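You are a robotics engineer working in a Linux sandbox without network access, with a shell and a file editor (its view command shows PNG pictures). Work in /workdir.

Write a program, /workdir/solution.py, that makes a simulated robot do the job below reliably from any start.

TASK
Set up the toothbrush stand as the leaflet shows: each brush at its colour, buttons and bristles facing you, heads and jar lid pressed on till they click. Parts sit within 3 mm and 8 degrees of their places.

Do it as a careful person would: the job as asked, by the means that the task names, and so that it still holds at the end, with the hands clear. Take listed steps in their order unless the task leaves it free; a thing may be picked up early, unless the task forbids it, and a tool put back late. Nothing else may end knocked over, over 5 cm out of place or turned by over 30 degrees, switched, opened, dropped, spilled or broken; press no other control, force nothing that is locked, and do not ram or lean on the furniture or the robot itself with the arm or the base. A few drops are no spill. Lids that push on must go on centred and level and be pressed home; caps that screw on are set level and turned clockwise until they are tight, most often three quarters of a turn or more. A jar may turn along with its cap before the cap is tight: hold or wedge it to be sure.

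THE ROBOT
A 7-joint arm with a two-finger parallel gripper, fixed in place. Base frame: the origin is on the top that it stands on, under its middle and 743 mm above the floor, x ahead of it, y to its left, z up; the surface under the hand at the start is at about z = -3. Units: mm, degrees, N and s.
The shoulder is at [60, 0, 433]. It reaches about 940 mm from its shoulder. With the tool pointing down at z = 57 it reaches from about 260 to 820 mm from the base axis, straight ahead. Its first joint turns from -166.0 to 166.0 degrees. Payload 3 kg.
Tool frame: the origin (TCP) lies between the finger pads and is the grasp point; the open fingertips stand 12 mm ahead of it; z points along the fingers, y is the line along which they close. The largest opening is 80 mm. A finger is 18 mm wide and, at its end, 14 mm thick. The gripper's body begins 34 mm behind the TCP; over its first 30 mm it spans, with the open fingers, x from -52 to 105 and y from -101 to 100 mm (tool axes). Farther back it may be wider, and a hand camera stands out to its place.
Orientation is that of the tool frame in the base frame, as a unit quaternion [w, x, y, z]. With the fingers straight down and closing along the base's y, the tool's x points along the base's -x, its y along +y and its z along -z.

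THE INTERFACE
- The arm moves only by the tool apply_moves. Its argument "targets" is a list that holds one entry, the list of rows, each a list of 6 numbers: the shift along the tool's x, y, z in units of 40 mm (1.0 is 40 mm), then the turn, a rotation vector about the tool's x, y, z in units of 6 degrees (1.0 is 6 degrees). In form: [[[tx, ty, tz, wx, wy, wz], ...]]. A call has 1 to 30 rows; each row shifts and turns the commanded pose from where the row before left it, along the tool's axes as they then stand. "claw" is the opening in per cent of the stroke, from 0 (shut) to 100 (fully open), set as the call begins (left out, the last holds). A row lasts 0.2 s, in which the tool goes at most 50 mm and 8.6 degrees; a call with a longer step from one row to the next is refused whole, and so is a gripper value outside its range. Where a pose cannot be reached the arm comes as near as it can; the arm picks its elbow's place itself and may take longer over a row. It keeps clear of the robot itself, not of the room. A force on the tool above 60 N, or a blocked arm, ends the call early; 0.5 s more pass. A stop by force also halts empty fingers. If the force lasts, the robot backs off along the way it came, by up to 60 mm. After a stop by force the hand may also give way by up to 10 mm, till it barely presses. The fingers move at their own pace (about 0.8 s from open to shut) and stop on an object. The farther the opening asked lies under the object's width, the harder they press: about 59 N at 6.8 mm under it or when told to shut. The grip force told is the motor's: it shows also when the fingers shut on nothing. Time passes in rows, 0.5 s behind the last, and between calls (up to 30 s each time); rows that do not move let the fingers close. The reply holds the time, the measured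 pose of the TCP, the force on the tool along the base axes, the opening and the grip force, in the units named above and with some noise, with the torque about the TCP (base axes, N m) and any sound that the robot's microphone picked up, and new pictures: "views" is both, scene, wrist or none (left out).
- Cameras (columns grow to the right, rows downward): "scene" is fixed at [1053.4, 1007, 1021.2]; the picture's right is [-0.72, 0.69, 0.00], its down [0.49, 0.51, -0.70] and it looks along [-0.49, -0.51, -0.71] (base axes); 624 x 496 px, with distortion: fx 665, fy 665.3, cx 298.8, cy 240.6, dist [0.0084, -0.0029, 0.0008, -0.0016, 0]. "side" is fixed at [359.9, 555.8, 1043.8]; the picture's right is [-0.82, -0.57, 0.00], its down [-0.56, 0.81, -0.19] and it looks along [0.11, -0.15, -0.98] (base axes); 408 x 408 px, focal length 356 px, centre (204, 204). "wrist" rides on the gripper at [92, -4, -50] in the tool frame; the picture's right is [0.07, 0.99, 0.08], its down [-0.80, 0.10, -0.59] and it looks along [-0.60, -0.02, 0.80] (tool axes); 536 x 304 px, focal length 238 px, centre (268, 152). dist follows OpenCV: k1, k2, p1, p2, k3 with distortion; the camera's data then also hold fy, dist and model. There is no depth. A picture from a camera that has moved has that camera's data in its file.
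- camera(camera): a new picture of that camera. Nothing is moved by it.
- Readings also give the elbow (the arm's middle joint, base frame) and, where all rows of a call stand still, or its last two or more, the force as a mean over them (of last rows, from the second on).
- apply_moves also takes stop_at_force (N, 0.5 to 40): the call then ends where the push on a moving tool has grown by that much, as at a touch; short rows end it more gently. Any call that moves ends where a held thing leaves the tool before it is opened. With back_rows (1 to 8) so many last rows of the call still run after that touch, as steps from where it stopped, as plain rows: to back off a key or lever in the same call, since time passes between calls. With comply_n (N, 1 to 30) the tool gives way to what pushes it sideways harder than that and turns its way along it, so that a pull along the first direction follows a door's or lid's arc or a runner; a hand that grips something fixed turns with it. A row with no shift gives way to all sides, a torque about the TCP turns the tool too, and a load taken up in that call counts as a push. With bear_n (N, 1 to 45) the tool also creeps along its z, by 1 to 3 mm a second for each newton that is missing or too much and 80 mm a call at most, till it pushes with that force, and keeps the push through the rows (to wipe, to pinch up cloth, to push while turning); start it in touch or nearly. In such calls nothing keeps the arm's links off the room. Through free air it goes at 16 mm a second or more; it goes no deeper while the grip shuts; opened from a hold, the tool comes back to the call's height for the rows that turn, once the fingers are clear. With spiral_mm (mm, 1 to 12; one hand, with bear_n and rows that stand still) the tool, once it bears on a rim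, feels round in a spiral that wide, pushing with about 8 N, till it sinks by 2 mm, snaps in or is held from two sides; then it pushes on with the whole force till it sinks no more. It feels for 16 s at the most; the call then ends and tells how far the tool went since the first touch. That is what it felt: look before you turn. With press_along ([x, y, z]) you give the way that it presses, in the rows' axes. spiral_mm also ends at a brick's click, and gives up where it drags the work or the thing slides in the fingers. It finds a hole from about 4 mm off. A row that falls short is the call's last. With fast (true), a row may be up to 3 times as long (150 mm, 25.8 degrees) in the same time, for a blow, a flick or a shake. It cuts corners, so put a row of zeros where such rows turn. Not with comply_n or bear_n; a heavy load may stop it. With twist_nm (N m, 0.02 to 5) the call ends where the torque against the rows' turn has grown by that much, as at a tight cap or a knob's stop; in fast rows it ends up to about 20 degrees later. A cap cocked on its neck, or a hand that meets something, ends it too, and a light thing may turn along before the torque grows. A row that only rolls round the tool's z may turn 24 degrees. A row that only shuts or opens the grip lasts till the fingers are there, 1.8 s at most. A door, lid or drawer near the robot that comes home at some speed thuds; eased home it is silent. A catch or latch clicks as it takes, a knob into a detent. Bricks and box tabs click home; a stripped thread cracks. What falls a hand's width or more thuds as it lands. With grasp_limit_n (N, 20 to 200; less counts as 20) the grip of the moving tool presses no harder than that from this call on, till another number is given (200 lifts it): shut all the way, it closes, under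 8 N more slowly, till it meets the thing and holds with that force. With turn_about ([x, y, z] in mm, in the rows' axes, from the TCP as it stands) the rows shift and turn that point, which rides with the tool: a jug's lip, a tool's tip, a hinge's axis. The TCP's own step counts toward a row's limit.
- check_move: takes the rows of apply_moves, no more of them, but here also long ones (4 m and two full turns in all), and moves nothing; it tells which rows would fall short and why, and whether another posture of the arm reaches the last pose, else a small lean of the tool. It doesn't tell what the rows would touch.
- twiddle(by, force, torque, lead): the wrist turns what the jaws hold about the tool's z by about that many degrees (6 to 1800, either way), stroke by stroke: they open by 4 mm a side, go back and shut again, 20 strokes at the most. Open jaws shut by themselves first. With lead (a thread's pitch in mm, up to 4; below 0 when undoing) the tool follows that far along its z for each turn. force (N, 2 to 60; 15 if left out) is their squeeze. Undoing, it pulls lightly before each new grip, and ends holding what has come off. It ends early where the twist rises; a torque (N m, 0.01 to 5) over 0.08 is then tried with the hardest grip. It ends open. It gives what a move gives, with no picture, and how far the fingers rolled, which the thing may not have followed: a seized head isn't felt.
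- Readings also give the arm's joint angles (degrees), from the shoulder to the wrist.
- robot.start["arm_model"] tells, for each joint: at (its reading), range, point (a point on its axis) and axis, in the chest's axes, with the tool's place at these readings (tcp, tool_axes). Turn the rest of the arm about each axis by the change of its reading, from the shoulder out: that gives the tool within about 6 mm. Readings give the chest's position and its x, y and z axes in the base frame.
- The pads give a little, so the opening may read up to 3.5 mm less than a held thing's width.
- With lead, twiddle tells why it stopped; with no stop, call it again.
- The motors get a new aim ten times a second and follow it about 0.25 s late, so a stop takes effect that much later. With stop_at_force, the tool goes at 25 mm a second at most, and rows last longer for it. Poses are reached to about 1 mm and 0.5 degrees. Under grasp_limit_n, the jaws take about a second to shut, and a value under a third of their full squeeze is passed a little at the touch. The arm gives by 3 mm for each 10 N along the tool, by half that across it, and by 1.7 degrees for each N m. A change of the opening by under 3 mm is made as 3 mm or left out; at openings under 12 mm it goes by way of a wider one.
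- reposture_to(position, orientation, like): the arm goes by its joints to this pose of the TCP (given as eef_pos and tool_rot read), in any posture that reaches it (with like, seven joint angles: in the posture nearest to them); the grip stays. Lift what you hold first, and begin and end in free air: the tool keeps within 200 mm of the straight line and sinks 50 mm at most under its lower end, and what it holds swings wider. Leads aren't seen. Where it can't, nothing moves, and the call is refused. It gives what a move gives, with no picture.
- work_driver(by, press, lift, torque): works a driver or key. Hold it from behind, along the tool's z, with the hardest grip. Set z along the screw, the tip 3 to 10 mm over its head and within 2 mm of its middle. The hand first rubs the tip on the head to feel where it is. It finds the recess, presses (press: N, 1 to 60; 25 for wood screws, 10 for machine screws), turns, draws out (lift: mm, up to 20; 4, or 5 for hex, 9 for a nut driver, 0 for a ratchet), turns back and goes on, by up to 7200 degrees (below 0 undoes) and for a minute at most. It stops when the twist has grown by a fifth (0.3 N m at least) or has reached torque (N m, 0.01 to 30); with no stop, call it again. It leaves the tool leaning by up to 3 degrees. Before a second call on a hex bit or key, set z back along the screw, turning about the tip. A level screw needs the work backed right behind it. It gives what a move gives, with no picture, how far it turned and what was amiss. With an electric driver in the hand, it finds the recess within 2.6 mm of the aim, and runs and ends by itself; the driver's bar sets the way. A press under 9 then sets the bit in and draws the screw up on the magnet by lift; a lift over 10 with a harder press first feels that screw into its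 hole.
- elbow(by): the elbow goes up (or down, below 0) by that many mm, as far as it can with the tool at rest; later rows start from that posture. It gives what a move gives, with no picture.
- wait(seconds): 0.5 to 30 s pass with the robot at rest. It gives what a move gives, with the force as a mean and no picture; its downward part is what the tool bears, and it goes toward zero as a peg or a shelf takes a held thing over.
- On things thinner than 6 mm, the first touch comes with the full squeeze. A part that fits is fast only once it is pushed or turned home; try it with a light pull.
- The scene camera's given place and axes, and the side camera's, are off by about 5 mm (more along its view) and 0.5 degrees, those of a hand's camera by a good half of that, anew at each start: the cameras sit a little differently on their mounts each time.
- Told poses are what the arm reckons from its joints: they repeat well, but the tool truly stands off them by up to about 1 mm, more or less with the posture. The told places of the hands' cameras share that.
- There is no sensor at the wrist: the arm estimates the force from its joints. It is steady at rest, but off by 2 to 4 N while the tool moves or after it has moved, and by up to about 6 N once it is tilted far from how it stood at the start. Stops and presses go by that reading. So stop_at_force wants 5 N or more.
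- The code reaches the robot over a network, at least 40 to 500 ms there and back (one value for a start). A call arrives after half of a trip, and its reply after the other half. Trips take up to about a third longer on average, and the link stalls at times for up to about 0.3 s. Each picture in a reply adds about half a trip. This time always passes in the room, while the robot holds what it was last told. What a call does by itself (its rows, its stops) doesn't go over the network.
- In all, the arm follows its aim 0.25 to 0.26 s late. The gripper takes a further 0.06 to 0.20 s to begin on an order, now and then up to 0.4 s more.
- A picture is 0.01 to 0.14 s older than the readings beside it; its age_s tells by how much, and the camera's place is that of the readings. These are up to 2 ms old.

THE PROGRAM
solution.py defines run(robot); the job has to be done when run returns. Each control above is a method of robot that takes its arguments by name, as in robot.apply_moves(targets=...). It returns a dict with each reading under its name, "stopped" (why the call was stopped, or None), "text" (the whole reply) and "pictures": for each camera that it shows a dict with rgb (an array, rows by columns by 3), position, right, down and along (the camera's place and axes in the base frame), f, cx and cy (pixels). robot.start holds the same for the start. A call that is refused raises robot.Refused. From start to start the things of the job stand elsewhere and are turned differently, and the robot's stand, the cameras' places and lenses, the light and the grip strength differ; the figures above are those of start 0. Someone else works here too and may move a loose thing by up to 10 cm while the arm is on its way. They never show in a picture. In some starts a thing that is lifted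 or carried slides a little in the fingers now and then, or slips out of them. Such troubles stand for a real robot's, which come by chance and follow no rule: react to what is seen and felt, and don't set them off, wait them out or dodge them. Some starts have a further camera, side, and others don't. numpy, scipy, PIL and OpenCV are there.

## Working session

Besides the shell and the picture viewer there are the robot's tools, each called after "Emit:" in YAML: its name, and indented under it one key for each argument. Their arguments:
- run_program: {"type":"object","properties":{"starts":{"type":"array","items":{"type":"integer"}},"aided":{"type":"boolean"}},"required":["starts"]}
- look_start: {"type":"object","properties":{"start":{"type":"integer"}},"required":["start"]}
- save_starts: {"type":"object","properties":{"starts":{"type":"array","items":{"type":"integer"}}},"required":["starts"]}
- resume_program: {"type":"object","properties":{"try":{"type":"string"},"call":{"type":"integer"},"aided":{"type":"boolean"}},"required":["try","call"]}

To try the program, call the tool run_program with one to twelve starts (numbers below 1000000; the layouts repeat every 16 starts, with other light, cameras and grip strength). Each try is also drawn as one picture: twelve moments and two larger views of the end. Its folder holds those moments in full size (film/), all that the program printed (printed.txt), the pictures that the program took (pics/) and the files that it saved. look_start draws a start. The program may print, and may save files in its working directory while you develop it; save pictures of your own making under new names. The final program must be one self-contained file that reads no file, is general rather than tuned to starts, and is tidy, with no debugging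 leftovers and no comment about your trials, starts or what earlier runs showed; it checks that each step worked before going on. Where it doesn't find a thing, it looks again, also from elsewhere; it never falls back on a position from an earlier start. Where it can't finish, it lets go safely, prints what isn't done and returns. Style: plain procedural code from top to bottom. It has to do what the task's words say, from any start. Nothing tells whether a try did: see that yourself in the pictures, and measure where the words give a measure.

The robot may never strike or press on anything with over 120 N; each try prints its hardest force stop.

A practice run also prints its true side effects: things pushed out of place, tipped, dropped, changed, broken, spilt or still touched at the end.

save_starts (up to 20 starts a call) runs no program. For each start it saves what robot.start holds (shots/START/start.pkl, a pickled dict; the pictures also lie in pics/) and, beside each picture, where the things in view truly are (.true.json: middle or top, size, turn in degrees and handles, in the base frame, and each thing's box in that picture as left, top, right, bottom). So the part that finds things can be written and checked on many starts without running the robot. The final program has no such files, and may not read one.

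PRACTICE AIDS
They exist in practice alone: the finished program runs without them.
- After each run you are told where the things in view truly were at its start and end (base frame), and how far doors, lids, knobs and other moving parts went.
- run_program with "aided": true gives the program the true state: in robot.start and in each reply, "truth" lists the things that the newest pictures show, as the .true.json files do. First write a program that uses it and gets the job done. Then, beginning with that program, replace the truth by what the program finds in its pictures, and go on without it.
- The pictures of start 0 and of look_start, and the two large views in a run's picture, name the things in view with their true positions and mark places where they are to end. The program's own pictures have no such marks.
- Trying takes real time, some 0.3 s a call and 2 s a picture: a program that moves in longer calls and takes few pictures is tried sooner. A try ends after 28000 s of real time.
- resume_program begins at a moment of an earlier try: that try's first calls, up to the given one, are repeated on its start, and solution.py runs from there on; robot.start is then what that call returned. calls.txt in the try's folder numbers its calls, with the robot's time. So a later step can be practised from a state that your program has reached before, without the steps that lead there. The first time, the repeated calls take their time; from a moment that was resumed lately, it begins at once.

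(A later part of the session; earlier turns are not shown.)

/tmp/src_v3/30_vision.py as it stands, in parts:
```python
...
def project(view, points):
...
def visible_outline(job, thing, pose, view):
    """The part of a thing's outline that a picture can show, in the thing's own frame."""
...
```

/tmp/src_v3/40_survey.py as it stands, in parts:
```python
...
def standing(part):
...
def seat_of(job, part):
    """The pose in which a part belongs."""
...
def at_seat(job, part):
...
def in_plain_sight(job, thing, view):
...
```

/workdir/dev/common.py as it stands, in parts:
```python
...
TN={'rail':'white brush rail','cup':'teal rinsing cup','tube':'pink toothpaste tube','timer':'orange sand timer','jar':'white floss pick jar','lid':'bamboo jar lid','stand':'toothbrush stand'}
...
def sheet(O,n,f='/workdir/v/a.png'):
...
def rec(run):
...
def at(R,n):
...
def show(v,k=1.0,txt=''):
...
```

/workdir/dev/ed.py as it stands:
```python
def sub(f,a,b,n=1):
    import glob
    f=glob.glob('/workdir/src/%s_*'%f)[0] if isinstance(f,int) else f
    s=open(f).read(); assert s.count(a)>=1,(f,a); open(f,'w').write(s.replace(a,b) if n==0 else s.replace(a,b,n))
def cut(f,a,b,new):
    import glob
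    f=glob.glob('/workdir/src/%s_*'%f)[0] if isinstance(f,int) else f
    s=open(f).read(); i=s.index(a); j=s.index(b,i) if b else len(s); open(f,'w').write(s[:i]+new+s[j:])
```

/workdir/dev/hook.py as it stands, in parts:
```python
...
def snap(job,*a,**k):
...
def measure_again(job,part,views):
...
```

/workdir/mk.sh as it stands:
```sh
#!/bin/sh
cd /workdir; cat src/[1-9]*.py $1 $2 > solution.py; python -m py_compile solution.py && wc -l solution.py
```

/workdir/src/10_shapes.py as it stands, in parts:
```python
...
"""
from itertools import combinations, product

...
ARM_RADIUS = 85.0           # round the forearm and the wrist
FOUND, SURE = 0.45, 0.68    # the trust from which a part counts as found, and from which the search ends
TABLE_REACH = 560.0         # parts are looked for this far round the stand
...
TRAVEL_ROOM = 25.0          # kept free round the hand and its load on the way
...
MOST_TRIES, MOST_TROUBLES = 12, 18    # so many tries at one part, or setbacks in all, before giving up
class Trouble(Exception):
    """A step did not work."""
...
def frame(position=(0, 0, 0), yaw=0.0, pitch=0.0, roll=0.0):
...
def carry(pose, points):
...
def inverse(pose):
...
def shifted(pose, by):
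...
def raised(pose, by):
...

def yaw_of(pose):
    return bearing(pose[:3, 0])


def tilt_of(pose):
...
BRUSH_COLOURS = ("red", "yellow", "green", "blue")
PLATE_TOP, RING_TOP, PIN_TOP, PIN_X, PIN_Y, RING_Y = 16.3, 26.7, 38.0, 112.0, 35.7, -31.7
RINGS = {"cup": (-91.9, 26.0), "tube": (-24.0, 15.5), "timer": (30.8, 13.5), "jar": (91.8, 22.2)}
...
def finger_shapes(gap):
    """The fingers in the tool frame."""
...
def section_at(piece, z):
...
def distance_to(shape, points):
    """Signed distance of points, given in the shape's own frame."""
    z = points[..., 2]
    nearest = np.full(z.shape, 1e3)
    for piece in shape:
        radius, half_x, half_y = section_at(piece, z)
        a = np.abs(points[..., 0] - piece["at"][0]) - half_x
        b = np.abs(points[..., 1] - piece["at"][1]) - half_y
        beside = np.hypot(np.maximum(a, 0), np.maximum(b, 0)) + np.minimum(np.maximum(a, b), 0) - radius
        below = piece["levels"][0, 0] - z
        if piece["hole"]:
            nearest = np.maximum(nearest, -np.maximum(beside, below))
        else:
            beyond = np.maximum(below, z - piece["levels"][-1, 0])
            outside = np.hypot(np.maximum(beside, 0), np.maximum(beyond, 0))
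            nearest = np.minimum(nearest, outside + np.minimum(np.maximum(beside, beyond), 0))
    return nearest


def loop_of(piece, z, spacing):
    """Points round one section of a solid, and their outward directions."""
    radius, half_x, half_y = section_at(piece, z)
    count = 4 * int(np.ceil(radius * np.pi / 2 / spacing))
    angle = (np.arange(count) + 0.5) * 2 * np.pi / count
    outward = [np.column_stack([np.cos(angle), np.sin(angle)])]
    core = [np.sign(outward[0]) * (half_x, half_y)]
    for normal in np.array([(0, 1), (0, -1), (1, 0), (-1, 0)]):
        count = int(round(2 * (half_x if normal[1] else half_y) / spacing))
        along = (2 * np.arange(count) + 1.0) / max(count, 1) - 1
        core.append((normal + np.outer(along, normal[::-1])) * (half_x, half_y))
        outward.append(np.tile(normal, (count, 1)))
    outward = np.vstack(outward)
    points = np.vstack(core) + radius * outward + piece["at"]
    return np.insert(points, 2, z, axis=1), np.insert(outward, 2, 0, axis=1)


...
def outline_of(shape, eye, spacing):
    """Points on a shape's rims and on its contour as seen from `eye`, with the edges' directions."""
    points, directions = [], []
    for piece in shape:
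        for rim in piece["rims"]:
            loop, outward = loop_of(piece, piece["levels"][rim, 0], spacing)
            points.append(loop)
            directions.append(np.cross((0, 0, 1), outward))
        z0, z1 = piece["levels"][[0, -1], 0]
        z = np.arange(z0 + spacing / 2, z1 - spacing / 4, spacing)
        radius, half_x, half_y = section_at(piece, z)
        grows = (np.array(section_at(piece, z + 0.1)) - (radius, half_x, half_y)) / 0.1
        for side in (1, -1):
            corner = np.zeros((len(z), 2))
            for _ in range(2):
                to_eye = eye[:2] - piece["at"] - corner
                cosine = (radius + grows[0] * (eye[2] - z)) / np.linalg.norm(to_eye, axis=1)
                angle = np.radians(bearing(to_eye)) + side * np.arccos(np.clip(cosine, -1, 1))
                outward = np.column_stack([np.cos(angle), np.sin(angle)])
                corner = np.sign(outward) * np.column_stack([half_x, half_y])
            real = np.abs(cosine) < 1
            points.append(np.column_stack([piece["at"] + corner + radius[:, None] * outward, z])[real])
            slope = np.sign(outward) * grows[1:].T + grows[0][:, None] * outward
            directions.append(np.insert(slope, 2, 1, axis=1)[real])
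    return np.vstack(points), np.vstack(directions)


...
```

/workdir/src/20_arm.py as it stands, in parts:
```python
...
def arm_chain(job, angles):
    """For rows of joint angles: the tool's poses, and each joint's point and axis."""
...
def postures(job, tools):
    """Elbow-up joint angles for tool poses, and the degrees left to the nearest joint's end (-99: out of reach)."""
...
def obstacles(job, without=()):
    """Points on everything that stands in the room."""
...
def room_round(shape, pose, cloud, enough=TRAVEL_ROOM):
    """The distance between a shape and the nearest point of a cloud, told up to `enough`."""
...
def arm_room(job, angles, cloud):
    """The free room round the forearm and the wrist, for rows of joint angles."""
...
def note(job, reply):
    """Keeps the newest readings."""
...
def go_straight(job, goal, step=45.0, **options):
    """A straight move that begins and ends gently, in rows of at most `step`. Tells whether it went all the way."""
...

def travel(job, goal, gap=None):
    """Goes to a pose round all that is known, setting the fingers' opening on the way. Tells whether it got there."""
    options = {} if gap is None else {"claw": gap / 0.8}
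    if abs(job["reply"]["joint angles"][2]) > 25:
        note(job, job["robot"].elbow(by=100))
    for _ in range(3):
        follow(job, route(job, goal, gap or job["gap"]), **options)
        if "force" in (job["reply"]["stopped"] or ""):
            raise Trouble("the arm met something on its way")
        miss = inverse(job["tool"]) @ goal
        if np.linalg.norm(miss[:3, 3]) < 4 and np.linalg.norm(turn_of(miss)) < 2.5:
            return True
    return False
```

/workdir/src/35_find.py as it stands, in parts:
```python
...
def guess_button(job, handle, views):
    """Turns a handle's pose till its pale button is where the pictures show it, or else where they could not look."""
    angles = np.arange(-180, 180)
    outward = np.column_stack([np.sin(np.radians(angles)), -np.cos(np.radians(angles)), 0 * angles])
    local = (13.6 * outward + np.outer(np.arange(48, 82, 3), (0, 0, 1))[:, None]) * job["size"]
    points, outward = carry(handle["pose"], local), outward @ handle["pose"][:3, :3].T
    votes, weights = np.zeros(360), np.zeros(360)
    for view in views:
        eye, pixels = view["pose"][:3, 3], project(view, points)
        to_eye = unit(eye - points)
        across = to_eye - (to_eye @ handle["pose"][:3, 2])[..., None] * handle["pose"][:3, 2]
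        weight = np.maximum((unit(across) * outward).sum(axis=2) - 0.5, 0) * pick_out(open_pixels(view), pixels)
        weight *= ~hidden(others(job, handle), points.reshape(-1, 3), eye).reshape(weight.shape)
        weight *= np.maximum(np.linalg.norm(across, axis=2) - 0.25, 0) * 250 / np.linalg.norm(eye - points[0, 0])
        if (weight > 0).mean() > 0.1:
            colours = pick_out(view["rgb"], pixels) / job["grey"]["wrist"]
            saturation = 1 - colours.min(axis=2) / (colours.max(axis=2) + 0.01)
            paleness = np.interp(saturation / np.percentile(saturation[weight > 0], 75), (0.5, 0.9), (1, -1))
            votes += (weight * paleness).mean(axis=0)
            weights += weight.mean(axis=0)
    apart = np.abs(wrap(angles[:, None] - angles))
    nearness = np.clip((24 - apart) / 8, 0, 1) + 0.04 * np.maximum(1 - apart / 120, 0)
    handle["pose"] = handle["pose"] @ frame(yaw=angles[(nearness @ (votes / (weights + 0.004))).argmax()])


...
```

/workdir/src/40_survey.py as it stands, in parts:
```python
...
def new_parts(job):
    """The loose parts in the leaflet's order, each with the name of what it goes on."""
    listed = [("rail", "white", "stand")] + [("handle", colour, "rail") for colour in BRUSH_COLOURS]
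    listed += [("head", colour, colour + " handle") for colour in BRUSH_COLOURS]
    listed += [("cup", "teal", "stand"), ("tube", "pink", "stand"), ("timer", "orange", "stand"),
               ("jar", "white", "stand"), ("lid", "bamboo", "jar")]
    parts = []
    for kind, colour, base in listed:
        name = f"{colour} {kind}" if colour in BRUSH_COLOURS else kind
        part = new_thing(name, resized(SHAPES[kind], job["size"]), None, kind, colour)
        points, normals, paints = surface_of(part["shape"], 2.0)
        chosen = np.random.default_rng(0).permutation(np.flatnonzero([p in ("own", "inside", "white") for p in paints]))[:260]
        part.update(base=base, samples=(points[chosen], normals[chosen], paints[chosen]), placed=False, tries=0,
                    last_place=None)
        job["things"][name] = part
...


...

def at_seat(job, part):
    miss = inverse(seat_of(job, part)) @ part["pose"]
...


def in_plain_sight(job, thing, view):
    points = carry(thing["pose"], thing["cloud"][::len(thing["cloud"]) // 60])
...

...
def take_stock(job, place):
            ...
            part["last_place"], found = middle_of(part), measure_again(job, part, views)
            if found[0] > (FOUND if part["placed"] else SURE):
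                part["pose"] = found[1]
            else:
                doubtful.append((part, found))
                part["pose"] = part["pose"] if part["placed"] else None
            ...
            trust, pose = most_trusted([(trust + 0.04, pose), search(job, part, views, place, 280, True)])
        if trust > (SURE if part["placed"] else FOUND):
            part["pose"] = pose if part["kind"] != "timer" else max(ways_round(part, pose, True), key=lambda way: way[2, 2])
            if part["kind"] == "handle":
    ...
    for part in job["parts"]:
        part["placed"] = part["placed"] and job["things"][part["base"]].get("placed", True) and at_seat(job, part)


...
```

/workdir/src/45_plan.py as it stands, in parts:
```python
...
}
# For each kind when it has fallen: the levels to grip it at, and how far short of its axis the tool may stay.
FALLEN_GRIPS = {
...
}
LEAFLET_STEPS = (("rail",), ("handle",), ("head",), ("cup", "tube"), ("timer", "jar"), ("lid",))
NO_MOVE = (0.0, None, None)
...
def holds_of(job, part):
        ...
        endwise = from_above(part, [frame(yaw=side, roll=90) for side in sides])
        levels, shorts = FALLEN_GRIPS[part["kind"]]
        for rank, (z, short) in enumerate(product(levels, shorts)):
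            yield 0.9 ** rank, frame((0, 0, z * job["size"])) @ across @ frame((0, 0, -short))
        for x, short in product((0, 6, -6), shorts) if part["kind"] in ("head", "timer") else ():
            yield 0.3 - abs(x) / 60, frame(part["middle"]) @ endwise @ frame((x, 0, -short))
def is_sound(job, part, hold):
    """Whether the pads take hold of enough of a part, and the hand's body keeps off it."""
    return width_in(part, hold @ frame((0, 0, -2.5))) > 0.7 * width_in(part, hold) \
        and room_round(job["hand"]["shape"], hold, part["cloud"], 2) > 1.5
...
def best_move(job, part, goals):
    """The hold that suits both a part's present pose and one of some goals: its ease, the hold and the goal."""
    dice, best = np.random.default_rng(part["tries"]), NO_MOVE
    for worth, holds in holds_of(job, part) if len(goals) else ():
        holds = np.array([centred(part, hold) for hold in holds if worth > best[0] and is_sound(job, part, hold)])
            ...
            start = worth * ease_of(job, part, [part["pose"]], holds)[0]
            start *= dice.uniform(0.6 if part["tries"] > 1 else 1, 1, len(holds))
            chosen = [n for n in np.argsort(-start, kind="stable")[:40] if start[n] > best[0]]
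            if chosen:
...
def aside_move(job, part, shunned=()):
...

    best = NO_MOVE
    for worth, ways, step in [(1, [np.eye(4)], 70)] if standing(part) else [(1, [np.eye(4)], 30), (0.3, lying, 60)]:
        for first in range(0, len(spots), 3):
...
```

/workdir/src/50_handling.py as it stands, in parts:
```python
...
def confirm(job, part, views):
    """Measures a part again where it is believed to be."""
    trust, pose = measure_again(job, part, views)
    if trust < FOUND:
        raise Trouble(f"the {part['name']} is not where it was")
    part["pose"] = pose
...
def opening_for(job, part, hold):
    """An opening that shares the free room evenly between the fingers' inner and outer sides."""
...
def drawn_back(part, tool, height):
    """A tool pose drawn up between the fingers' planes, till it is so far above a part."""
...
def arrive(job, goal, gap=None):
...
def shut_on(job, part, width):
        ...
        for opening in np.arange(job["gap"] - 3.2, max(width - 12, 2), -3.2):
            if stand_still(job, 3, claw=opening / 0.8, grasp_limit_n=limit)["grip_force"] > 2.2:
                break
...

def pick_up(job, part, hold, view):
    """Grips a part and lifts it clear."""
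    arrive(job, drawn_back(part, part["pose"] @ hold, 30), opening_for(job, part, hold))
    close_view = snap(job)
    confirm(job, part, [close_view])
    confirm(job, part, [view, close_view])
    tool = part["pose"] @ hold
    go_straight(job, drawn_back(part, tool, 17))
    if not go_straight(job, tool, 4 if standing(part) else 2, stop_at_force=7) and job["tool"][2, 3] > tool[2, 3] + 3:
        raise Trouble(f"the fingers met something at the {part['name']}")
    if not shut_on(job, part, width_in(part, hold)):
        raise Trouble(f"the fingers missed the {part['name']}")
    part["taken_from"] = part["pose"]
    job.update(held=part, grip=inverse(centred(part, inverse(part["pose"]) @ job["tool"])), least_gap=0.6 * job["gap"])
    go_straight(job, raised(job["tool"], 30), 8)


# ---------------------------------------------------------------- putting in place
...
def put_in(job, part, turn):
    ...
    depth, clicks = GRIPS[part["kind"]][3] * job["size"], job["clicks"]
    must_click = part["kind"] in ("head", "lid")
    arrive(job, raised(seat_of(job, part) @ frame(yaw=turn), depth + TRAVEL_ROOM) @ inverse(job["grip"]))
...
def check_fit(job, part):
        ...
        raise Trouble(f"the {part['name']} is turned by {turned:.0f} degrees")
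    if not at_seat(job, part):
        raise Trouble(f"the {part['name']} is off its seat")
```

View /workdir/v/a.png

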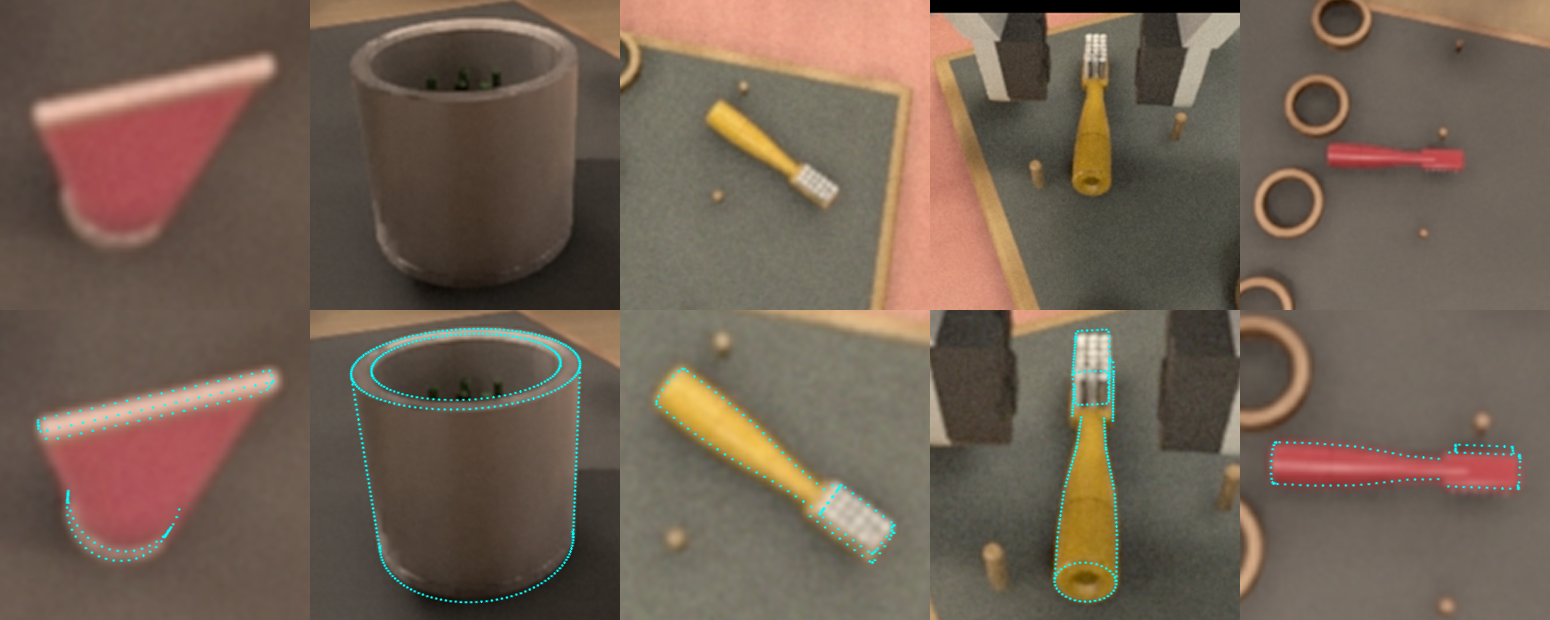

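```bash
cd /workdir && cat > /tmp/e.py <<'E'
exec(open('/workdir/dev/ed.py').read())
cut(10,'        radius, half_x, half_y = section_at(piece, z)\n        grows','    return np.vstack(points), np.vstack(directions)','''        section = np.transpose(section_at(piece, z))
        grows = (np.transpose(section_at(piece, z + 0.1)) - section) / 0.1
        outward = heading(np.arange(0, 361, 10))
        facing = outward @ (eye[:2] - piece["at"]) \\
            - (section + grows * (eye[2] - z)[:, None]) @ np.insert(np.abs(outward), 0, 1, axis=1).T
        level, k = np.nonzero(facing[:, :-1] * facing[:, 1:] < 0)
        outward = heading(10 * (k + facing[level, k] / (facing[level, k] - facing[level, k + 1])))
        place, slope = (sizes[level, :1] * outward + sizes[level, 1:] * np.sign(outward) for sizes in (section, grows))
        points.append(np.column_stack([piece["at"] + place, z[level]]))
        directions.append(np.insert(slope, 2, 1, axis=1))
''')
sub(10,'def yaw_of','''def heading(angles):
    return np.column_stack([np.cos(np.radians(angles)), np.sin(np.radians(angles))])


def yaw_of''')
sub(10,'''    angle = (np.arange(count) + 0.5) * 2 * np.pi / count
    outward = [np.column_stack([np.cos(angle), np.sin(angle)])]
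''','''    outward = [heading((np.arange(count) + 0.5) * 360 / count)]
''')
sub(35,'outward = np.column_stack([np.sin(np.radians(angles)), -np.cos(np.radians(angles)), 0 * angles])','outward = np.insert(heading(angles - 90), 2, 0, axis=1)')
sub(10,'FOUND, SURE = 0.45, 0.68    # the trust from which a part counts as found, and from which the search ends','''STILL_THERE = 0.35          # the trust from which a part counts as not moved,
FOUND, SURE = 0.45, 0.68    # as found anew, and from which the search for it ends''')
# posture
sub(20,'''    if abs(job["reply"]["joint angles"][2]) > 25:
        note(job, job["robot"].elbow(by=100))
''','''    raise_elbow(job)
''')
sub(20,'def travel','''def raise_elbow(job):
    """Brings a swung-out elbow back on top; where that leaves the arm twisted and there is room, untwists it."""
    robot, reply = job["robot"], job["reply"]
    if abs(reply["joint angles"][2]) > 25:
        reply = note(job, robot.elbow(by=100))
    if abs(reply["joint angles"][2]) > 55 and not job["held"]:
        (wanted,), (spare,) = postures(job, [job["tool"]])
        way, cloud = np.linspace(reply["joint angles"], wanted, 25), obstacles(job)
        tools, hand = arm_chain(job, way)[0], finger_shapes(job["gap"]) + job["hand"]["shape"]
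        if spare > 7 and tools[:, 2, 3].min() > job["table"] + 130 and arm_room(job, way, cloud).min() > 10 \\
                and all(room_round(hand, tool, cloud) >= TRAVEL_ROOM for tool in tools):
            with suppress(robot.Refused):
                note(job, robot.reposture_to(position=reply["eef_pos"], orientation=reply["tool_rot"], like=wanted.tolist()))


def travel''')
sub(10,'from itertools','from contextlib import suppress\nfrom itertools')
# fallen grips
cut(45,'# For each kind when it has fallen','LEAFLET_STEPS','''# For each kind when it has fallen: the levels to grip it at, each with how far short of its axis the tool stays.
FALLEN_GRIPS = {
    "rail": [(7.5, 15)],
    "handle": list(product((70, 88, 52, 104), (3, 8))),
    "head": list(product((60, 66), (9, 11, 13))) + [(52, 9), (14, 8.5), (25, 9)],
    "cup": list(product((48, 60), (3, 8))),
    "tube": [(55, 7), (42, 6), (68, 8.5)],
    "timer": list(product((60, 45), (3, 8))),
    "jar": list(product((28, 20), (3, 8))),
    "lid": [(9.5, 3), (9.5, 8)],
}
''')
sub(45,'''        levels, shorts = FALLEN_GRIPS[part["kind"]]
        for rank, (z, short) in enumerate(product(levels, shorts)):''','''        for rank, (z, short) in enumerate(FALLEN_GRIPS[part["kind"]]):''')
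sub(45,'product((0, 6, -6), shorts)','product((0, 6, -6), (8, 10.5))')
sub(45,'frame((0, 0, -2.5))) > 0.7','frame((0, 0, -3.5))) > 0.7')
sub(45,'''            start *= dice.uniform(0.6 if part["tries"] > 1 else 1, 1, len(holds))
''','''            for tool in part["tried"]:    # a hold that has failed counts for less, and so do those like it
                start *= 1 - 0.7 * np.exp(-((part["pose"] @ holds - tool)[:, :3, 3] ** 2).sum(axis=1) / 12 ** 2)
                start *= 1 - 0.4 * np.exp(-((part["pose"] @ holds - tool)[:, :3, :3] ** 2).sum(axis=(1, 2)) / 0.5 ** 2)
''')
sub(45,'    dice, best = np.random.default_rng(part["tries"]), NO_MOVE\n','    best = NO_MOVE\n')
sub(40,'''placed=False, tries=0,
                    last_place=None)''','''placed=False, tries=0,
                    tried=[], last_place=None)''')
sub(50,'    if trust < FOUND:\n        raise Trouble(f"the {part','    if trust < STILL_THERE:\n        raise Trouble(f"the {part')
cut(50,'def pick_up','    if not shut_on','''def pick_up(job, part, hold, view):
    """Grips a part and lifts it clear. At a fallen part, the fingers feel for what it lies on."""
    part["tried"].append(part["pose"] @ hold)
    arrive(job, drawn_back(part, part["pose"] @ hold, 30), opening_for(job, part, hold))
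    close_view = snap(job)
    confirm(job, part, [close_view])
    confirm(job, part, [view, close_view])
    tool, (deeper, step) = part["pose"] @ hold, (0, 4) if standing(part) else (2, 2)
    go_straight(job, drawn_back(part, tool, 17))
    if not go_straight(job, raised(tool, -deeper), step, stop_at_force=7):
        if job["tool"][2, 3] > tool[2, 3] + 3 - deeper:
            part["tried"].append(tool)
            raise Trouble(f"the fingers met something at the {part['name']}")
        go_straight(job, raised(job["tool"], 0.6))
''')
sub(50,'''    go_straight(job, raised(job["tool"], 30), 8)
''','''    go_straight(job, raised(job["tool"], 30), 8)
    part["tried"] = []
''')
sub(50,'["grip_force"] > 2.2:','["grip_force"] > (2.2 if standing(part) else 5.5):')
# placed parts stay placed
cut(40,'def at_seat','def in_plain_sight','''def at_seat(job, part, pose):
    """Whether a pose is the part's seat. The seats fit closely, so a part is either in or well out."""
    miss = inverse(seat_of(job, part)) @ pose
    return np.hypot(*miss[:2, 3]) < 9 and abs(miss[2, 3]) < 6 and tilt_of(miss) < 7


''')
sub(40,'''            if found[0] > (FOUND if part["placed"] else SURE):
                part["pose"] = found[1]
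            else:
''','''            if found[0] > SURE and not part["placed"]:
                part["pose"] = found[1]
            elif not (found[0] > STILL_THERE and part["placed"] and at_seat(job, part, found[1])):
''')
sub(40,'''        if trust > (SURE if part["placed"] else FOUND):
''','''        if trust > SURE and not at_seat(job, part, pose) if part["placed"] else trust > FOUND:
''')
sub(40,'''        part["placed"] = part["placed"] and job["things"][part["base"]].get("placed", True) and at_seat(job, part)
''','''        if part["placed"] and not (job["things"][part["base"]].get("placed", True) and at_seat(job, part, part["pose"])):
            part["placed"] = False
            if part["kind"] in CLICKING:    # what has clicked on is not pulled off again
                part["tries"] = MOST_TRIES
''')
sub(50,'    if not at_seat(job, part):','    if not at_seat(job, part, part["pose"]):')
sub(50,'must_click = part["kind"] in ("head", "lid")','must_click = part["kind"] in CLICKING')
sub(10,'PLATE_TOP, RING_TOP,','CLICKING = ("head", "lid")\nPLATE_TOP, RING_TOP,')
E
python /tmp/e.py; ./mk.sh dev/hook.py dev/drops.py; cat > /tmp/a.py <<'E'
exec(open('/workdir/dev/common.py').read())
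import re
rng=np.random.default_rng(0); S={}
for f in sorted(glob.glob('/workdir/runs/016*/log.txt'))[int(sys.argv[1])::2]:
    R=rec(f.split('/')[-2])
    for name,a,b in re.findall(r'fit ([a-z ]+) \(v(\d+) v(\d+)\)',open(f).read()):
        for k,n in enumerate((int(a),int(b))):
            v,job,T=at(R,n); p=job['things'][name]
            if not standing(p) or T[TN[name]].get('tilt',0)>5: continue
            t0=measure_again(job,p,[v])[0]; job['things']['real']=dict(p,name='real')
            for _ in range(10):
                q=dict(p,pose=shifted(p['pose'],(*(heading([rng.uniform(0,360)])[0]*rng.uniform(30,80)),0)))
                if in_plain_sight(job,q,v): S.setdefault((p['kind'],k),[]).append((t0,measure_again(job,q,[v])[0])); break
for k,s in S.items(): s=np.array(s); print(k,len(s),'true low',np.sort(s[:,0])[:3],'false high',np.sort(s[:,1])[-3:])
E
(python /tmp/a.py 0 >/tmp/m1 2>&1 & python /tmp/a.py 1 >/tmp/m2 2>&1; wait); sort /tmp/m1 /tmp/m2
```

```text
1954 solution.py
('cup', 0) 2 true low [0.85 0.92] false high [0.08 0.09]
('cup', 0) 3 true low [0.75 0.8  0.87] false high [0.03 0.04 0.13]
('cup', 1) 2 true low [0.84 0.92] false high [0.05 0.07]
('cup', 1) 3 true low [0.62 0.79 0.87] false high [0.03 0.06 0.09]
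('handle', 0) 14 true low [0.51 0.56 0.59] false high [0.17 0.21 0.36]
('handle', 0) 17 true low [0.47 0.53 0.61] false high [0.18 0.22 0.23]
('handle', 1) 14 true low [0.55 0.6  0.65] false high [0.15 0.17 0.23]
('handle', 1) 17 true low [0.56 0.58 0.6 ] false high [0.15 0.16 0.21]
('head', 0) 13 true low [0.68 0.74 0.78] false high [0.21 0.24 0.31]
('head', 0) 14 true low [0.55 0.6  0.65] false high [0.2  0.21 0.25]
('head', 1) 13 true low [0.8  0.84 0.84] false high [0.12 0.13 0.15]
('head', 1) 14 true low [0.56 0.58 0.77] false high [0.11 0.14 0.16]
('jar', 0) 2 true low [0.94 0.96] false high [0.   0.15]
('jar', 0) 2 true low [0.97 0.97] false high [0.   0.02]
('jar', 1) 2 true low [0.46 0.52] false high [0.02 0.1 ]
('jar', 1) 2 true low [0.55 0.68] false high [0.1  0.12]
('lid', 0) 2 true low [0.65 0.76] false high [0.   0.12]
('lid', 0) 3 true low [0.71 0.74 0.76] false high [0.   0.03 0.05]
('lid', 1) 2 true low [0.68 0.88] false high [0.02 0.1 ]
('lid', 1) 3 true low [0.57 0.8  0.85] false high [0.   0.   0.01]
('rail', 0) 3 true low [0.67 0.95 0.96] false high [0.08 0.1  0.17]
('rail', 0) 3 true low [0.83 0.96 1.02] false high [0.05 0.15 0.17]
('rail', 1) 1 true low [0.92] false high [0.16]
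('timer', 0) 2 true low [0.81 0.89] false high [0.   0.02]
('timer', 0) 2 true low [0.9  0.97] false high [0.   0.08]
('timer', 1) 2 true low [0.54 0.87] false high [0.02 0.13]
('timer', 1) 2 true low [0.6  0.66] false high [0.04 0.06]
('tube', 0) 3 true low [0.6  0.74 0.82] false high [0.03 0.04 0.15]
('tube', 0) 5 true low [0.45 0.5  0.58] false high [0.06 0.06 0.08]
('tube', 1) 3 true low [0.6  0.73 0.82] false high [0.07 0.08 0.24]
('tube', 1) 5 true low [0.55 0.58 0.62] false high [0.06 0.08 0.09]
```

```bash
cd /workdir && sed -i 's/STILL_THERE = 0.35/STILL_THERE = 0.32/' src/10_shapes.py; grep -h -A1 "/measure_grip" runs/01[456]*/log.txt | grep " fit " | sed 's/.* fit \([a-z ]*\) (v.*\] \([01]\.[0-9]*\) TRUE.*/\2 \1/' | sort -n | head -8 | tr '\n' ';'; sed -i "s/_SEED=1; _COUNT=3; _KINDS=.*/_SEED=1; _COUNT=3; _KINDS='handle handle2 head head2 tube timer jar lid'.split()/" dev/drops.py; ./mk.sh dev/hook.py dev/drops.py
```

```text
0.50 stand;0.53 stand;0.54 stand;0.56 stand;0.56 stand;0.57 stand;0.57 stand;0.58 stand;1954 solution.py
```

Emit:
run_program:
  starts: [33,35,38,41,45]
  aided: true

```text
start 33: the program ran to its end; ended at 885 s after 392 calls; force stops 0; side effects: none; picture: runs/017_start33/film.png
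truly, at the start (base frame, mm): toothbrush stand middle [398.0, 458.0, 11.0], turned -163.0 degrees; white brush rail middle [134.0, 428.0, 10.0], turned 83.0 degrees; red toothbrush handle middle [771.0, 418.0, 70.0], turned 87.0 degrees; red toothbrush head middle [649.0, 449.0, 38.0], turned -144.0 degrees; yellow toothbrush handle middle [660.0, 403.0, 70.0], turned 45.0 degrees; yellow toothbrush head middle [744.0, 515.0, 38.0], turned -147.0 degrees; green toothbrush handle middle [602.0, 365.0, 70.0], turned 15.0 degrees; green toothbrush head middle [609.0, 450.0, 38.0], turned -125.0 degrees; blue toothbrush handle middle [715.0, 410.0, 70.0], turned 117.0 degrees; blue toothbrush head middle [694.0, 494.0, 38.0], turned -173.0 degrees; teal rinsing cup middle [3.0, 381.0, 38.0], turned 62.0 degrees; pink toothpaste tube middle [66.0, 375.0, 56.0], turned 131.0 degrees; orange sand timer middle [8.0, 469.0, 36.0], turned -81.0 degrees; white floss pick jar middle [71.0, 468.0, 22.0], turned -12.0 degrees; bamboo jar lid middle [33.0, 525.0, 10.0], turned 71.0 degrees; rinsing things board middle [63.0, 429.0, -3.0], turned 169.0 degrees
truly, at the end (base frame, mm): toothbrush stand middle [398.0, 458.0, 11.0], turned -163.0 degrees; white brush rail middle [409.0, 424.0, 17.0], turned -163.0 degrees; red toothbrush handle middle [493.0, 447.0, 78.0], turned -159.0 degrees; red toothbrush head middle [492.0, 449.0, 166.0], turned -163.0 degrees; yellow toothbrush handle middle [438.0, 430.0, 78.0], turned -164.0 degrees; yellow toothbrush head middle [437.0, 432.0, 166.0], turned -161.0 degrees; green toothbrush handle middle [383.0, 414.0, 78.0], turned -164.0 degrees; green toothbrush head middle [382.0, 416.0, 166.0], turned -163.0 degrees; blue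 toothbrush handle middle [327.0, 395.0, 78.0], turned -162.0 degrees; blue toothbrush head middle [326.0, 397.0, 166.0], turned -163.0 degrees; teal rinsing cup middle [476.0, 516.0, 45.0], turned -131.0 degrees; pink toothpaste tube middle [412.0, 496.0, 63.0], turned -162.0 degrees; orange sand timer middle [359.0, 479.0, 44.0], turned -69.0 degrees; white floss pick jar middle [302.0, 462.0, 29.0], turned 105.0 degrees; bamboo jar lid middle [302.0, 462.0, 52.0], turned 103.0 degrees; rinsing things board middle [63.0, 429.0, -3.0], turned 169.0 degrees
DROP yellow handle [465. 426.  48.]
Setback: the yellow handle slipped out of the fingers
DROP tube [ 92. 375.  32.]
Setback: the tube slipped out of the fingers
DROP lid [120. 484.  51.]
Setback: the lid slipped out of the fingers
The stand is set up.
WORST xy,z,yaw,tilt [1.3 0.8 4.  0. ]
calls 392 pics 91 cpu 118

start 35: the program ran to its end; ended at 954 s after 316 calls; force stops 0; side effects: none; picture: runs/017_start35/film.png
truly, at the start (base frame, mm): toothbrush stand middle [559.0, 130.0, 11.0], turned 137.0 degrees; white brush rail middle [374.0, 304.0, 10.0], turned 61.0 degrees; red toothbrush handle middle [780.0, -8.0, 70.0], turned 143.0 degrees; red toothbrush head middle [812.0, 50.0, 38.0], turned 81.0 degrees; yellow toothbrush handle middle [745.0, 35.0, 70.0], turned 48.0 degrees; yellow toothbrush head middle [789.0, 70.0, 38.0], turned 142.0 degrees; green toothbrush handle middle [815.0, -51.0, 70.0], turned -105.0 degrees; green toothbrush head middle [862.0, -18.0, 38.0], turned 148.0 degrees; blue toothbrush handle middle [849.0, -93.0, 70.0], turned 153.0 degrees; blue toothbrush head middle [898.0, -31.0, 38.0], turned 166.0 degrees; teal rinsing cup middle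 [220.0, 354.0, 38.0], turned -44.0 degrees; pink toothpaste tube middle [264.0, 325.0, 55.0], turned -101.0 degrees; orange sand timer middle [245.0, 438.0, 36.0], turned -84.0 degrees; white floss pick jar middle [294.0, 387.0, 22.0], turned 112.0 degrees; bamboo jar lid middle [278.0, 471.0, 10.0], turned 117.0 degrees; brush stand leaflet middle [425.0, -79.0, 125.0], turned 134.0 degrees
truly, at the end (base frame, mm): toothbrush stand middle [559.0, 130.0, 11.0], turned 137.0 degrees; white brush rail middle [534.0, 105.0, 17.0], turned 137.0 degrees; red toothbrush handle middle [595.0, 44.0, 77.0], turned 137.0 degrees; red toothbrush head middle [812.0, 50.0, 38.0], turned 81.0 degrees; yellow toothbrush handle middle [646.0, -2.0, 4.0], turned -44.0 degrees; yellow toothbrush head middle [797.0, 114.0, -1.0], turned -50.0 degrees; green toothbrush handle middle [512.0, 121.0, 77.0], turned 137.0 degrees; green toothbrush head middle [862.0, -18.0, 38.0], turned 148.0 degrees; blue toothbrush handle middle [470.0, 161.0, 77.0], turned 139.0 degrees; blue toothbrush head middle [898.0, -31.0, 38.0], turned 166.0 degrees; teal rinsing cup middle [220.0, 354.0, 38.0], turned -44.0 degrees; pink toothpaste tube middle [264.0, 325.0, 55.0], turned -101.0 degrees; orange sand timer middle [245.0, 438.0, 36.0], turned -84.0 degrees; white floss pick jar middle [294.0, 387.0, 22.0], turned 112.0 degrees; bamboo jar lid middle [278.0, 471.0, 10.0], turned 117.0 degrees; brush stand leaflet middle [425.0, -79.0, 125.0], turned 134.0 degrees
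DROP yellow handle [731.  31.  38.]
Setback: the yellow handle slipped out of the fingers
Setback: there is no room to grip the yellow handle
Setback: there is no room to grip the yellow handle
Setback: there is no room to grip the yellow handle
DROP blue handle [771.  12.  38.]
Setback: the blue handle slipped out of the fingers
Setback: there is no room to grip the yellow handle
Setback: there is no room to grip the yellow handle
Setback: there is no room to grip the yellow handle
Setback: there is no room to grip the yellow handle
Setback: there is no room to grip the yellow handle
Setback: there is no room to grip the yellow handle
Setback: there is no room to grip the yellow handle
Setback: there is no room to grip the yellow handle
Not fitted: yellow handle, red head, yellow head, green head, blue head, cup, tube, timer, jar, lid
WORST xy,z,yaw,tilt [500.7 126.4 179.   94. ] rail [1.3 2.  0.  0. ] yellow handle [126.4  23.  179.   91. ] red head [215.5 126.4  56.    0. ] yellow head [188.2 116.4 173.   94. ] green head [375.8 126.4  11.    0. ] blue head [468.4 126.4  29.    0. ] cup [500.7   6.    0.    0. ] tube [383.   6.  58.   0.] timer [409.9   6.    0.    0. ] jar [280.   6.   0.   0.] lid [85.5 34.1  0.   0. ]
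calls 316 pics 87 cpu 246

start 38: the program ran to its end; ended at 1368 s after 472 calls; force stops 0; side effects: none; picture: runs/017_start38/film.png
truly, at the start (base frame, mm): toothbrush stand middle [443.0, 336.0, 14.0], turned -175.0 degrees; white brush rail middle [177.0, 350.0, 13.0], turned 104.0 degrees; red toothbrush handle middle [630.0, 213.0, 75.0], turned -143.0 degrees; red toothbrush head middle [821.0, 208.0, 42.0], turned 148.0 degrees; yellow toothbrush handle middle [735.0, 169.0, 75.0], turned -22.0 degrees; yellow toothbrush head middle [654.0, 256.0, 42.0], turned -170.0 degrees; green toothbrush handle middle [788.0, 147.0, 75.0], turned 180.0 degrees; green toothbrush head middle [785.0, 228.0, 42.0], turned 162.0 degrees; blue toothbrush handle middle [683.0, 191.0, 75.0], turned 48.0 degrees; blue toothbrush head middle [686.0, 250.0, 42.0], turned 171.0 degrees; teal rinsing cup middle [47.0, 260.0, 42.0], turned -77.0 degrees; pink toothpaste tube middle [143.0, 271.0, 60.0], turned 96.0 degrees; orange sand timer middle [21.0, 311.0, 41.0], turned -47.0 degrees; white floss pick jar middle [77.0, 365.0, 26.0], turned 146.0 degrees; bamboo jar lid middle [32.0, 413.0, 13.0], turned -4.0 degrees; brush stand leaflet middle [437.0, -39.0, 127.0], turned 166.0 degrees
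truly, at the end (base frame, mm): toothbrush stand middle [443.0, 336.0, 14.0], turned -175.0 degrees; white brush rail middle [446.0, 300.0, 20.0], turned -175.0 degrees; red toothbrush handle middle [536.0, 305.0, 83.0], turned -178.0 degrees; red toothbrush head middle [535.0, 307.0, 173.0], turned -175.0 degrees; yellow toothbrush handle middle [475.0, 299.0, 83.0], turned -176.0 degrees; yellow toothbrush head middle [475.0, 301.0, 173.0], turned -175.0 degrees; green toothbrush handle middle [417.0, 295.0, 83.0], turned -176.0 degrees; green toothbrush head middle [416.0, 297.0, 173.0], turned -176.0 degrees; blue toothbrush handle middle [358.0, 290.0, 83.0], turned -178.0 degrees; blue toothbrush head middle [358.0, 292.0, 173.0], turned -175.0 degrees; teal rinsing cup middle [535.0, 377.0, 50.0], turned -112.0 degrees; pink toothpaste tube middle [465.0, 371.0, 68.0], turned 179.0 degrees; orange sand timer middle [424.0, 339.0, 25.0], turned 95.0 degrees; white floss pick jar middle [346.0, 361.0, 33.0], turned -149.0 degrees; bamboo jar lid middle [32.0, 413.0, 13.0], turned -4.0 degrees; rinsing things board middle [115.0, 335.0, 0.0], turned -165.0 degrees
Setback: the fingers met something at the yellow handle
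DROP blue handle [396. 228.  50.]
Setback: the blue handle slipped out of the fingers
DROP timer [360. 364.  80.]
Setback: the timer slipped out of the fingers
Setback: there is no room to grip the timer
Setback: there is no room to grip the timer
Setback: there is no room to grip the timer
Setback: there is no room to grip the timer
Setback: there is no room to grip the timer
Setback: there is no room to grip the timer
Setback: there is no room to grip the timer
Setback: there is no room to grip the timer
Setback: there is no room to grip the timer
Setback: there is no room to grip the timer
Setback: there is no room to grip the timer
Not fitted: timer, lid
WORST xy,z,yaw,tilt [318.3  42.4   6.   90. ] tube [0.8 0.4 6.  0. ] timer [30.4  0.4  0.  90. ] lid [318.3  42.4   0.    0. ]
calls 472 pics 122 cpu 218

start 41: the program ran to its end; ended at 1618 s after 602 calls; force stops 1, the hardest at 60 N; side effects: none; picture: runs/017_start41/film.png
truly, at the start (base frame, mm): toothbrush stand middle [462.0, 244.0, 11.0], turned 152.0 degrees; white brush rail middle [232.0, 410.0, 9.0], turned 44.0 degrees; red toothbrush handle middle [690.0, 91.0, 72.0], turned 34.0 degrees; red toothbrush head middle [814.0, 110.0, 39.0], turned 118.0 degrees; yellow toothbrush handle middle [800.0, 60.0, 72.0], turned 159.0 degrees; yellow toothbrush head middle [727.0, 162.0, 39.0], turned 166.0 degrees; green toothbrush handle middle [745.0, 76.0, 72.0], turned -32.0 degrees; green toothbrush head middle [655.0, 194.0, 39.0], turned -164.0 degrees; blue toothbrush handle middle [635.0, 107.0, 72.0], turned -140.0 degrees; blue toothbrush head middle [778.0, 155.0, 39.0], turned 155.0 degrees; teal rinsing cup middle [92.0, 469.0, 39.0], turned 144.0 degrees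; pink toothpaste tube middle [140.0, 423.0, 57.0], turned -31.0 degrees; orange sand timer middle [140.0, 513.0, 37.0], turned 43.0 degrees; white floss pick jar middle [184.0, 469.0, 22.0], turned 149.0 degrees; bamboo jar lid middle [214.0, 553.0, 9.0], turned 27.0 degrees; brush stand leaflet middle [403.0, -20.0, 124.0], turned 146.0 degrees
truly, at the end (base frame, mm): toothbrush stand middle [463.0, 245.0, 11.0], turned 152.0 degrees; white brush rail middle [446.0, 214.0, 17.0], turned 152.0 degrees; red toothbrush handle middle [522.0, 168.0, 80.0], turned 150.0 degrees; red toothbrush head middle [523.0, 170.0, 170.0], turned 151.0 degrees; yellow toothbrush handle middle [471.0, 198.0, 80.0], turned 153.0 degrees; yellow toothbrush head middle [472.0, 200.0, 170.0], turned 152.0 degrees; green toothbrush handle middle [419.0, 226.0, 80.0], turned 154.0 degrees; green toothbrush head middle [420.0, 228.0, 170.0], turned 151.0 degrees; blue toothbrush handle middle [367.0, 254.0, 80.0], turned 149.0 degrees; blue toothbrush head middle [368.0, 256.0, 170.0], turned 153.0 degrees; teal rinsing cup middle [560.0, 229.0, 46.0], turned -50.0 degrees; pink toothpaste tube middle [500.0, 262.0, 65.0], turned -32.0 degrees; orange sand timer middle [451.0, 288.0, 45.0], turned 21.0 degrees; white floss pick jar middle [396.0, 319.0, 30.0], turned -91.0 degrees; bamboo jar lid middle [355.0, 374.0, 5.0], turned 19.0 degrees; toothbrush board middle [725.0, 112.0, 3.0], turned 164.0 degrees
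DROP yellow handle [635. 192. 100.]
Setback: the yellow handle slipped out of the fingers
Setback: the blue handle is turned by 4 degrees
DROP jar [303. 388.  39.]
Setback: the jar slipped out of the fingers
Setback: the jar is not where it was
DROP lid [342. 387.  63.]
Setback: the lid slipped out of the fingers
Setback: the lid is not where it was
Setback: the lid is not where it was
Setback: the lid is not where it was
Setback: the lid is not where it was
Setback: the lid is not where it was
Not fitted: lid
WORST xy,z,yaw,tilt [68.6 57.4  4.  20. ] lid [68.6 57.4  0.  20. ]
calls 602 pics 171 cpu 263

start 45: the program ran to its end; ended at 875 s after 381 calls; force stops 0; side effects: none; picture: runs/017_start45/film.png
truly, at the start (base frame, mm): toothbrush stand middle [491.0, 290.0, 13.0], turned 103.0 degrees; white brush rail middle [302.0, 506.0, 10.0], turned -83.0 degrees; red toothbrush handle middle [837.0, 132.0, 72.0], turned -98.0 degrees; red toothbrush head middle [724.0, 274.0, 40.0], turned 174.0 degrees; yellow toothbrush handle middle [744.0, 193.0, 72.0], turned 35.0 degrees; yellow toothbrush head middle [766.0, 235.0, 40.0], turned 140.0 degrees; green toothbrush handle middle [790.0, 163.0, 72.0], turned -20.0 degrees; green toothbrush head middle [810.0, 222.0, 40.0], turned 159.0 degrees; blue toothbrush handle middle [697.0, 224.0, 72.0], turned -22.0 degrees; blue toothbrush head middle [882.0, 204.0, 40.0], turned 168.0 degrees; teal rinsing cup middle [182.0, 446.0, 39.0], turned -125.0 degrees; pink toothpaste tube middle [250.0, 457.0, 57.0], turned -12.0 degrees; orange sand timer middle [144.0, 485.0, 37.0], turned -50.0 degrees; white floss pick jar middle [209.0, 524.0, 23.0], turned -65.0 degrees; bamboo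 jar lid middle [166.0, 590.0, 10.0], turned -169.0 degrees; brush stand leaflet middle [366.0, 74.0, 126.0], turned 144.0 degrees
truly, at the end (base frame, mm): toothbrush stand middle [491.0, 292.0, 13.0], turned 103.0 degrees; white brush rail middle [456.0, 284.0, 18.0], turned 103.0 degrees; red toothbrush handle middle [474.0, 199.0, 79.0], turned 103.0 degrees; red toothbrush head middle [476.0, 199.0, 168.0], turned 104.0 degrees; yellow toothbrush handle middle [461.0, 255.0, 79.0], turned 103.0 degrees; yellow toothbrush head middle [463.0, 256.0, 168.0], turned 104.0 degrees; green toothbrush handle middle [447.0, 311.0, 79.0], turned 101.0 degrees; green toothbrush head middle [449.0, 312.0, 168.0], turned 103.0 degrees; blue toothbrush handle middle [433.0, 368.0, 79.0], turned 106.0 degrees; blue toothbrush head middle [435.0, 368.0, 168.0], turned 105.0 degrees; teal rinsing cup middle [543.0, 209.0, 47.0], turned -82.0 degrees; pink toothpaste tube middle [528.0, 276.0, 65.0], turned -78.0 degrees; orange sand timer middle [516.0, 329.0, 45.0], turned -122.0 degrees; white floss pick jar middle [501.0, 387.0, 31.0], turned 10.0 degrees; bamboo jar lid middle [501.0, 387.0, 53.0], turned 112.0 degrees; brush stand leaflet middle [366.0, 74.0, 126.0], turned 144.0 degrees
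DROP green handle [718. 149.  54.]
Setback: the green handle slipped out of the fingers
DROP red head [655. 253.  55.]
Setback: the red head slipped out of the fingers
DROP jar [231. 517.  33.]
Setback: the jar slipped out of the fingers
The stand is set up.
WORST xy,z,yaw,tilt [1.4 1.7 3.  0. ] rail [0.3 1.7 0.  0. ] cup [0.9 1.7 0.  0. ] tube [0.8 1.7 1.  0. ] timer [1.1 1.7 0.  0. ] jar [1.4 1.7 0.  0. ]
calls 381 pics 89 cpu 154
```

```bash
cd /workdir && for r in 35 38 41; do grep '!!' runs/017_start$r/log.txt | awk '{printf "%s ",$1}'; echo; done; cat > /tmp/a.py <<'E'
exec(open('/workdir/dev/common.py').read())
import re
O=[]
for run,name,pat in (('017_start35','yellow handle','no room'),('017_start38','timer','no room'),('017_start41','lid','lid is not')):
    R=rec(run); L=open(f'/workdir/runs/{run}/log.txt').read(); n=int(re.findall(r'=v(\d+)',L[:L.index(pat)])[-1])
    for k in (n,n+1):
        v,job,T=at(R,k); m=show(v,.95); p=job['things'][name]
        if p['pose'] is not None:
          for q in project(v,carry(p['pose'],visible_outline(job,p,p['pose'],v)[0])): cv2.circle(m,tuple(np.round((np.array([535,303])-q)*.95).astype(int)),0,(255,255,0))
        O.append(m)
sheet(O[0::2]+O[1::2],3)
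E
python /tmp/a.py
```

```text
107 118 132 145 166 221 232 246 259 273 285 299 314 
79 119 332 345 357 369 381 393 405 417 430 443 456 470 
62 117 371 399 436 447 459 505 551 600 
```

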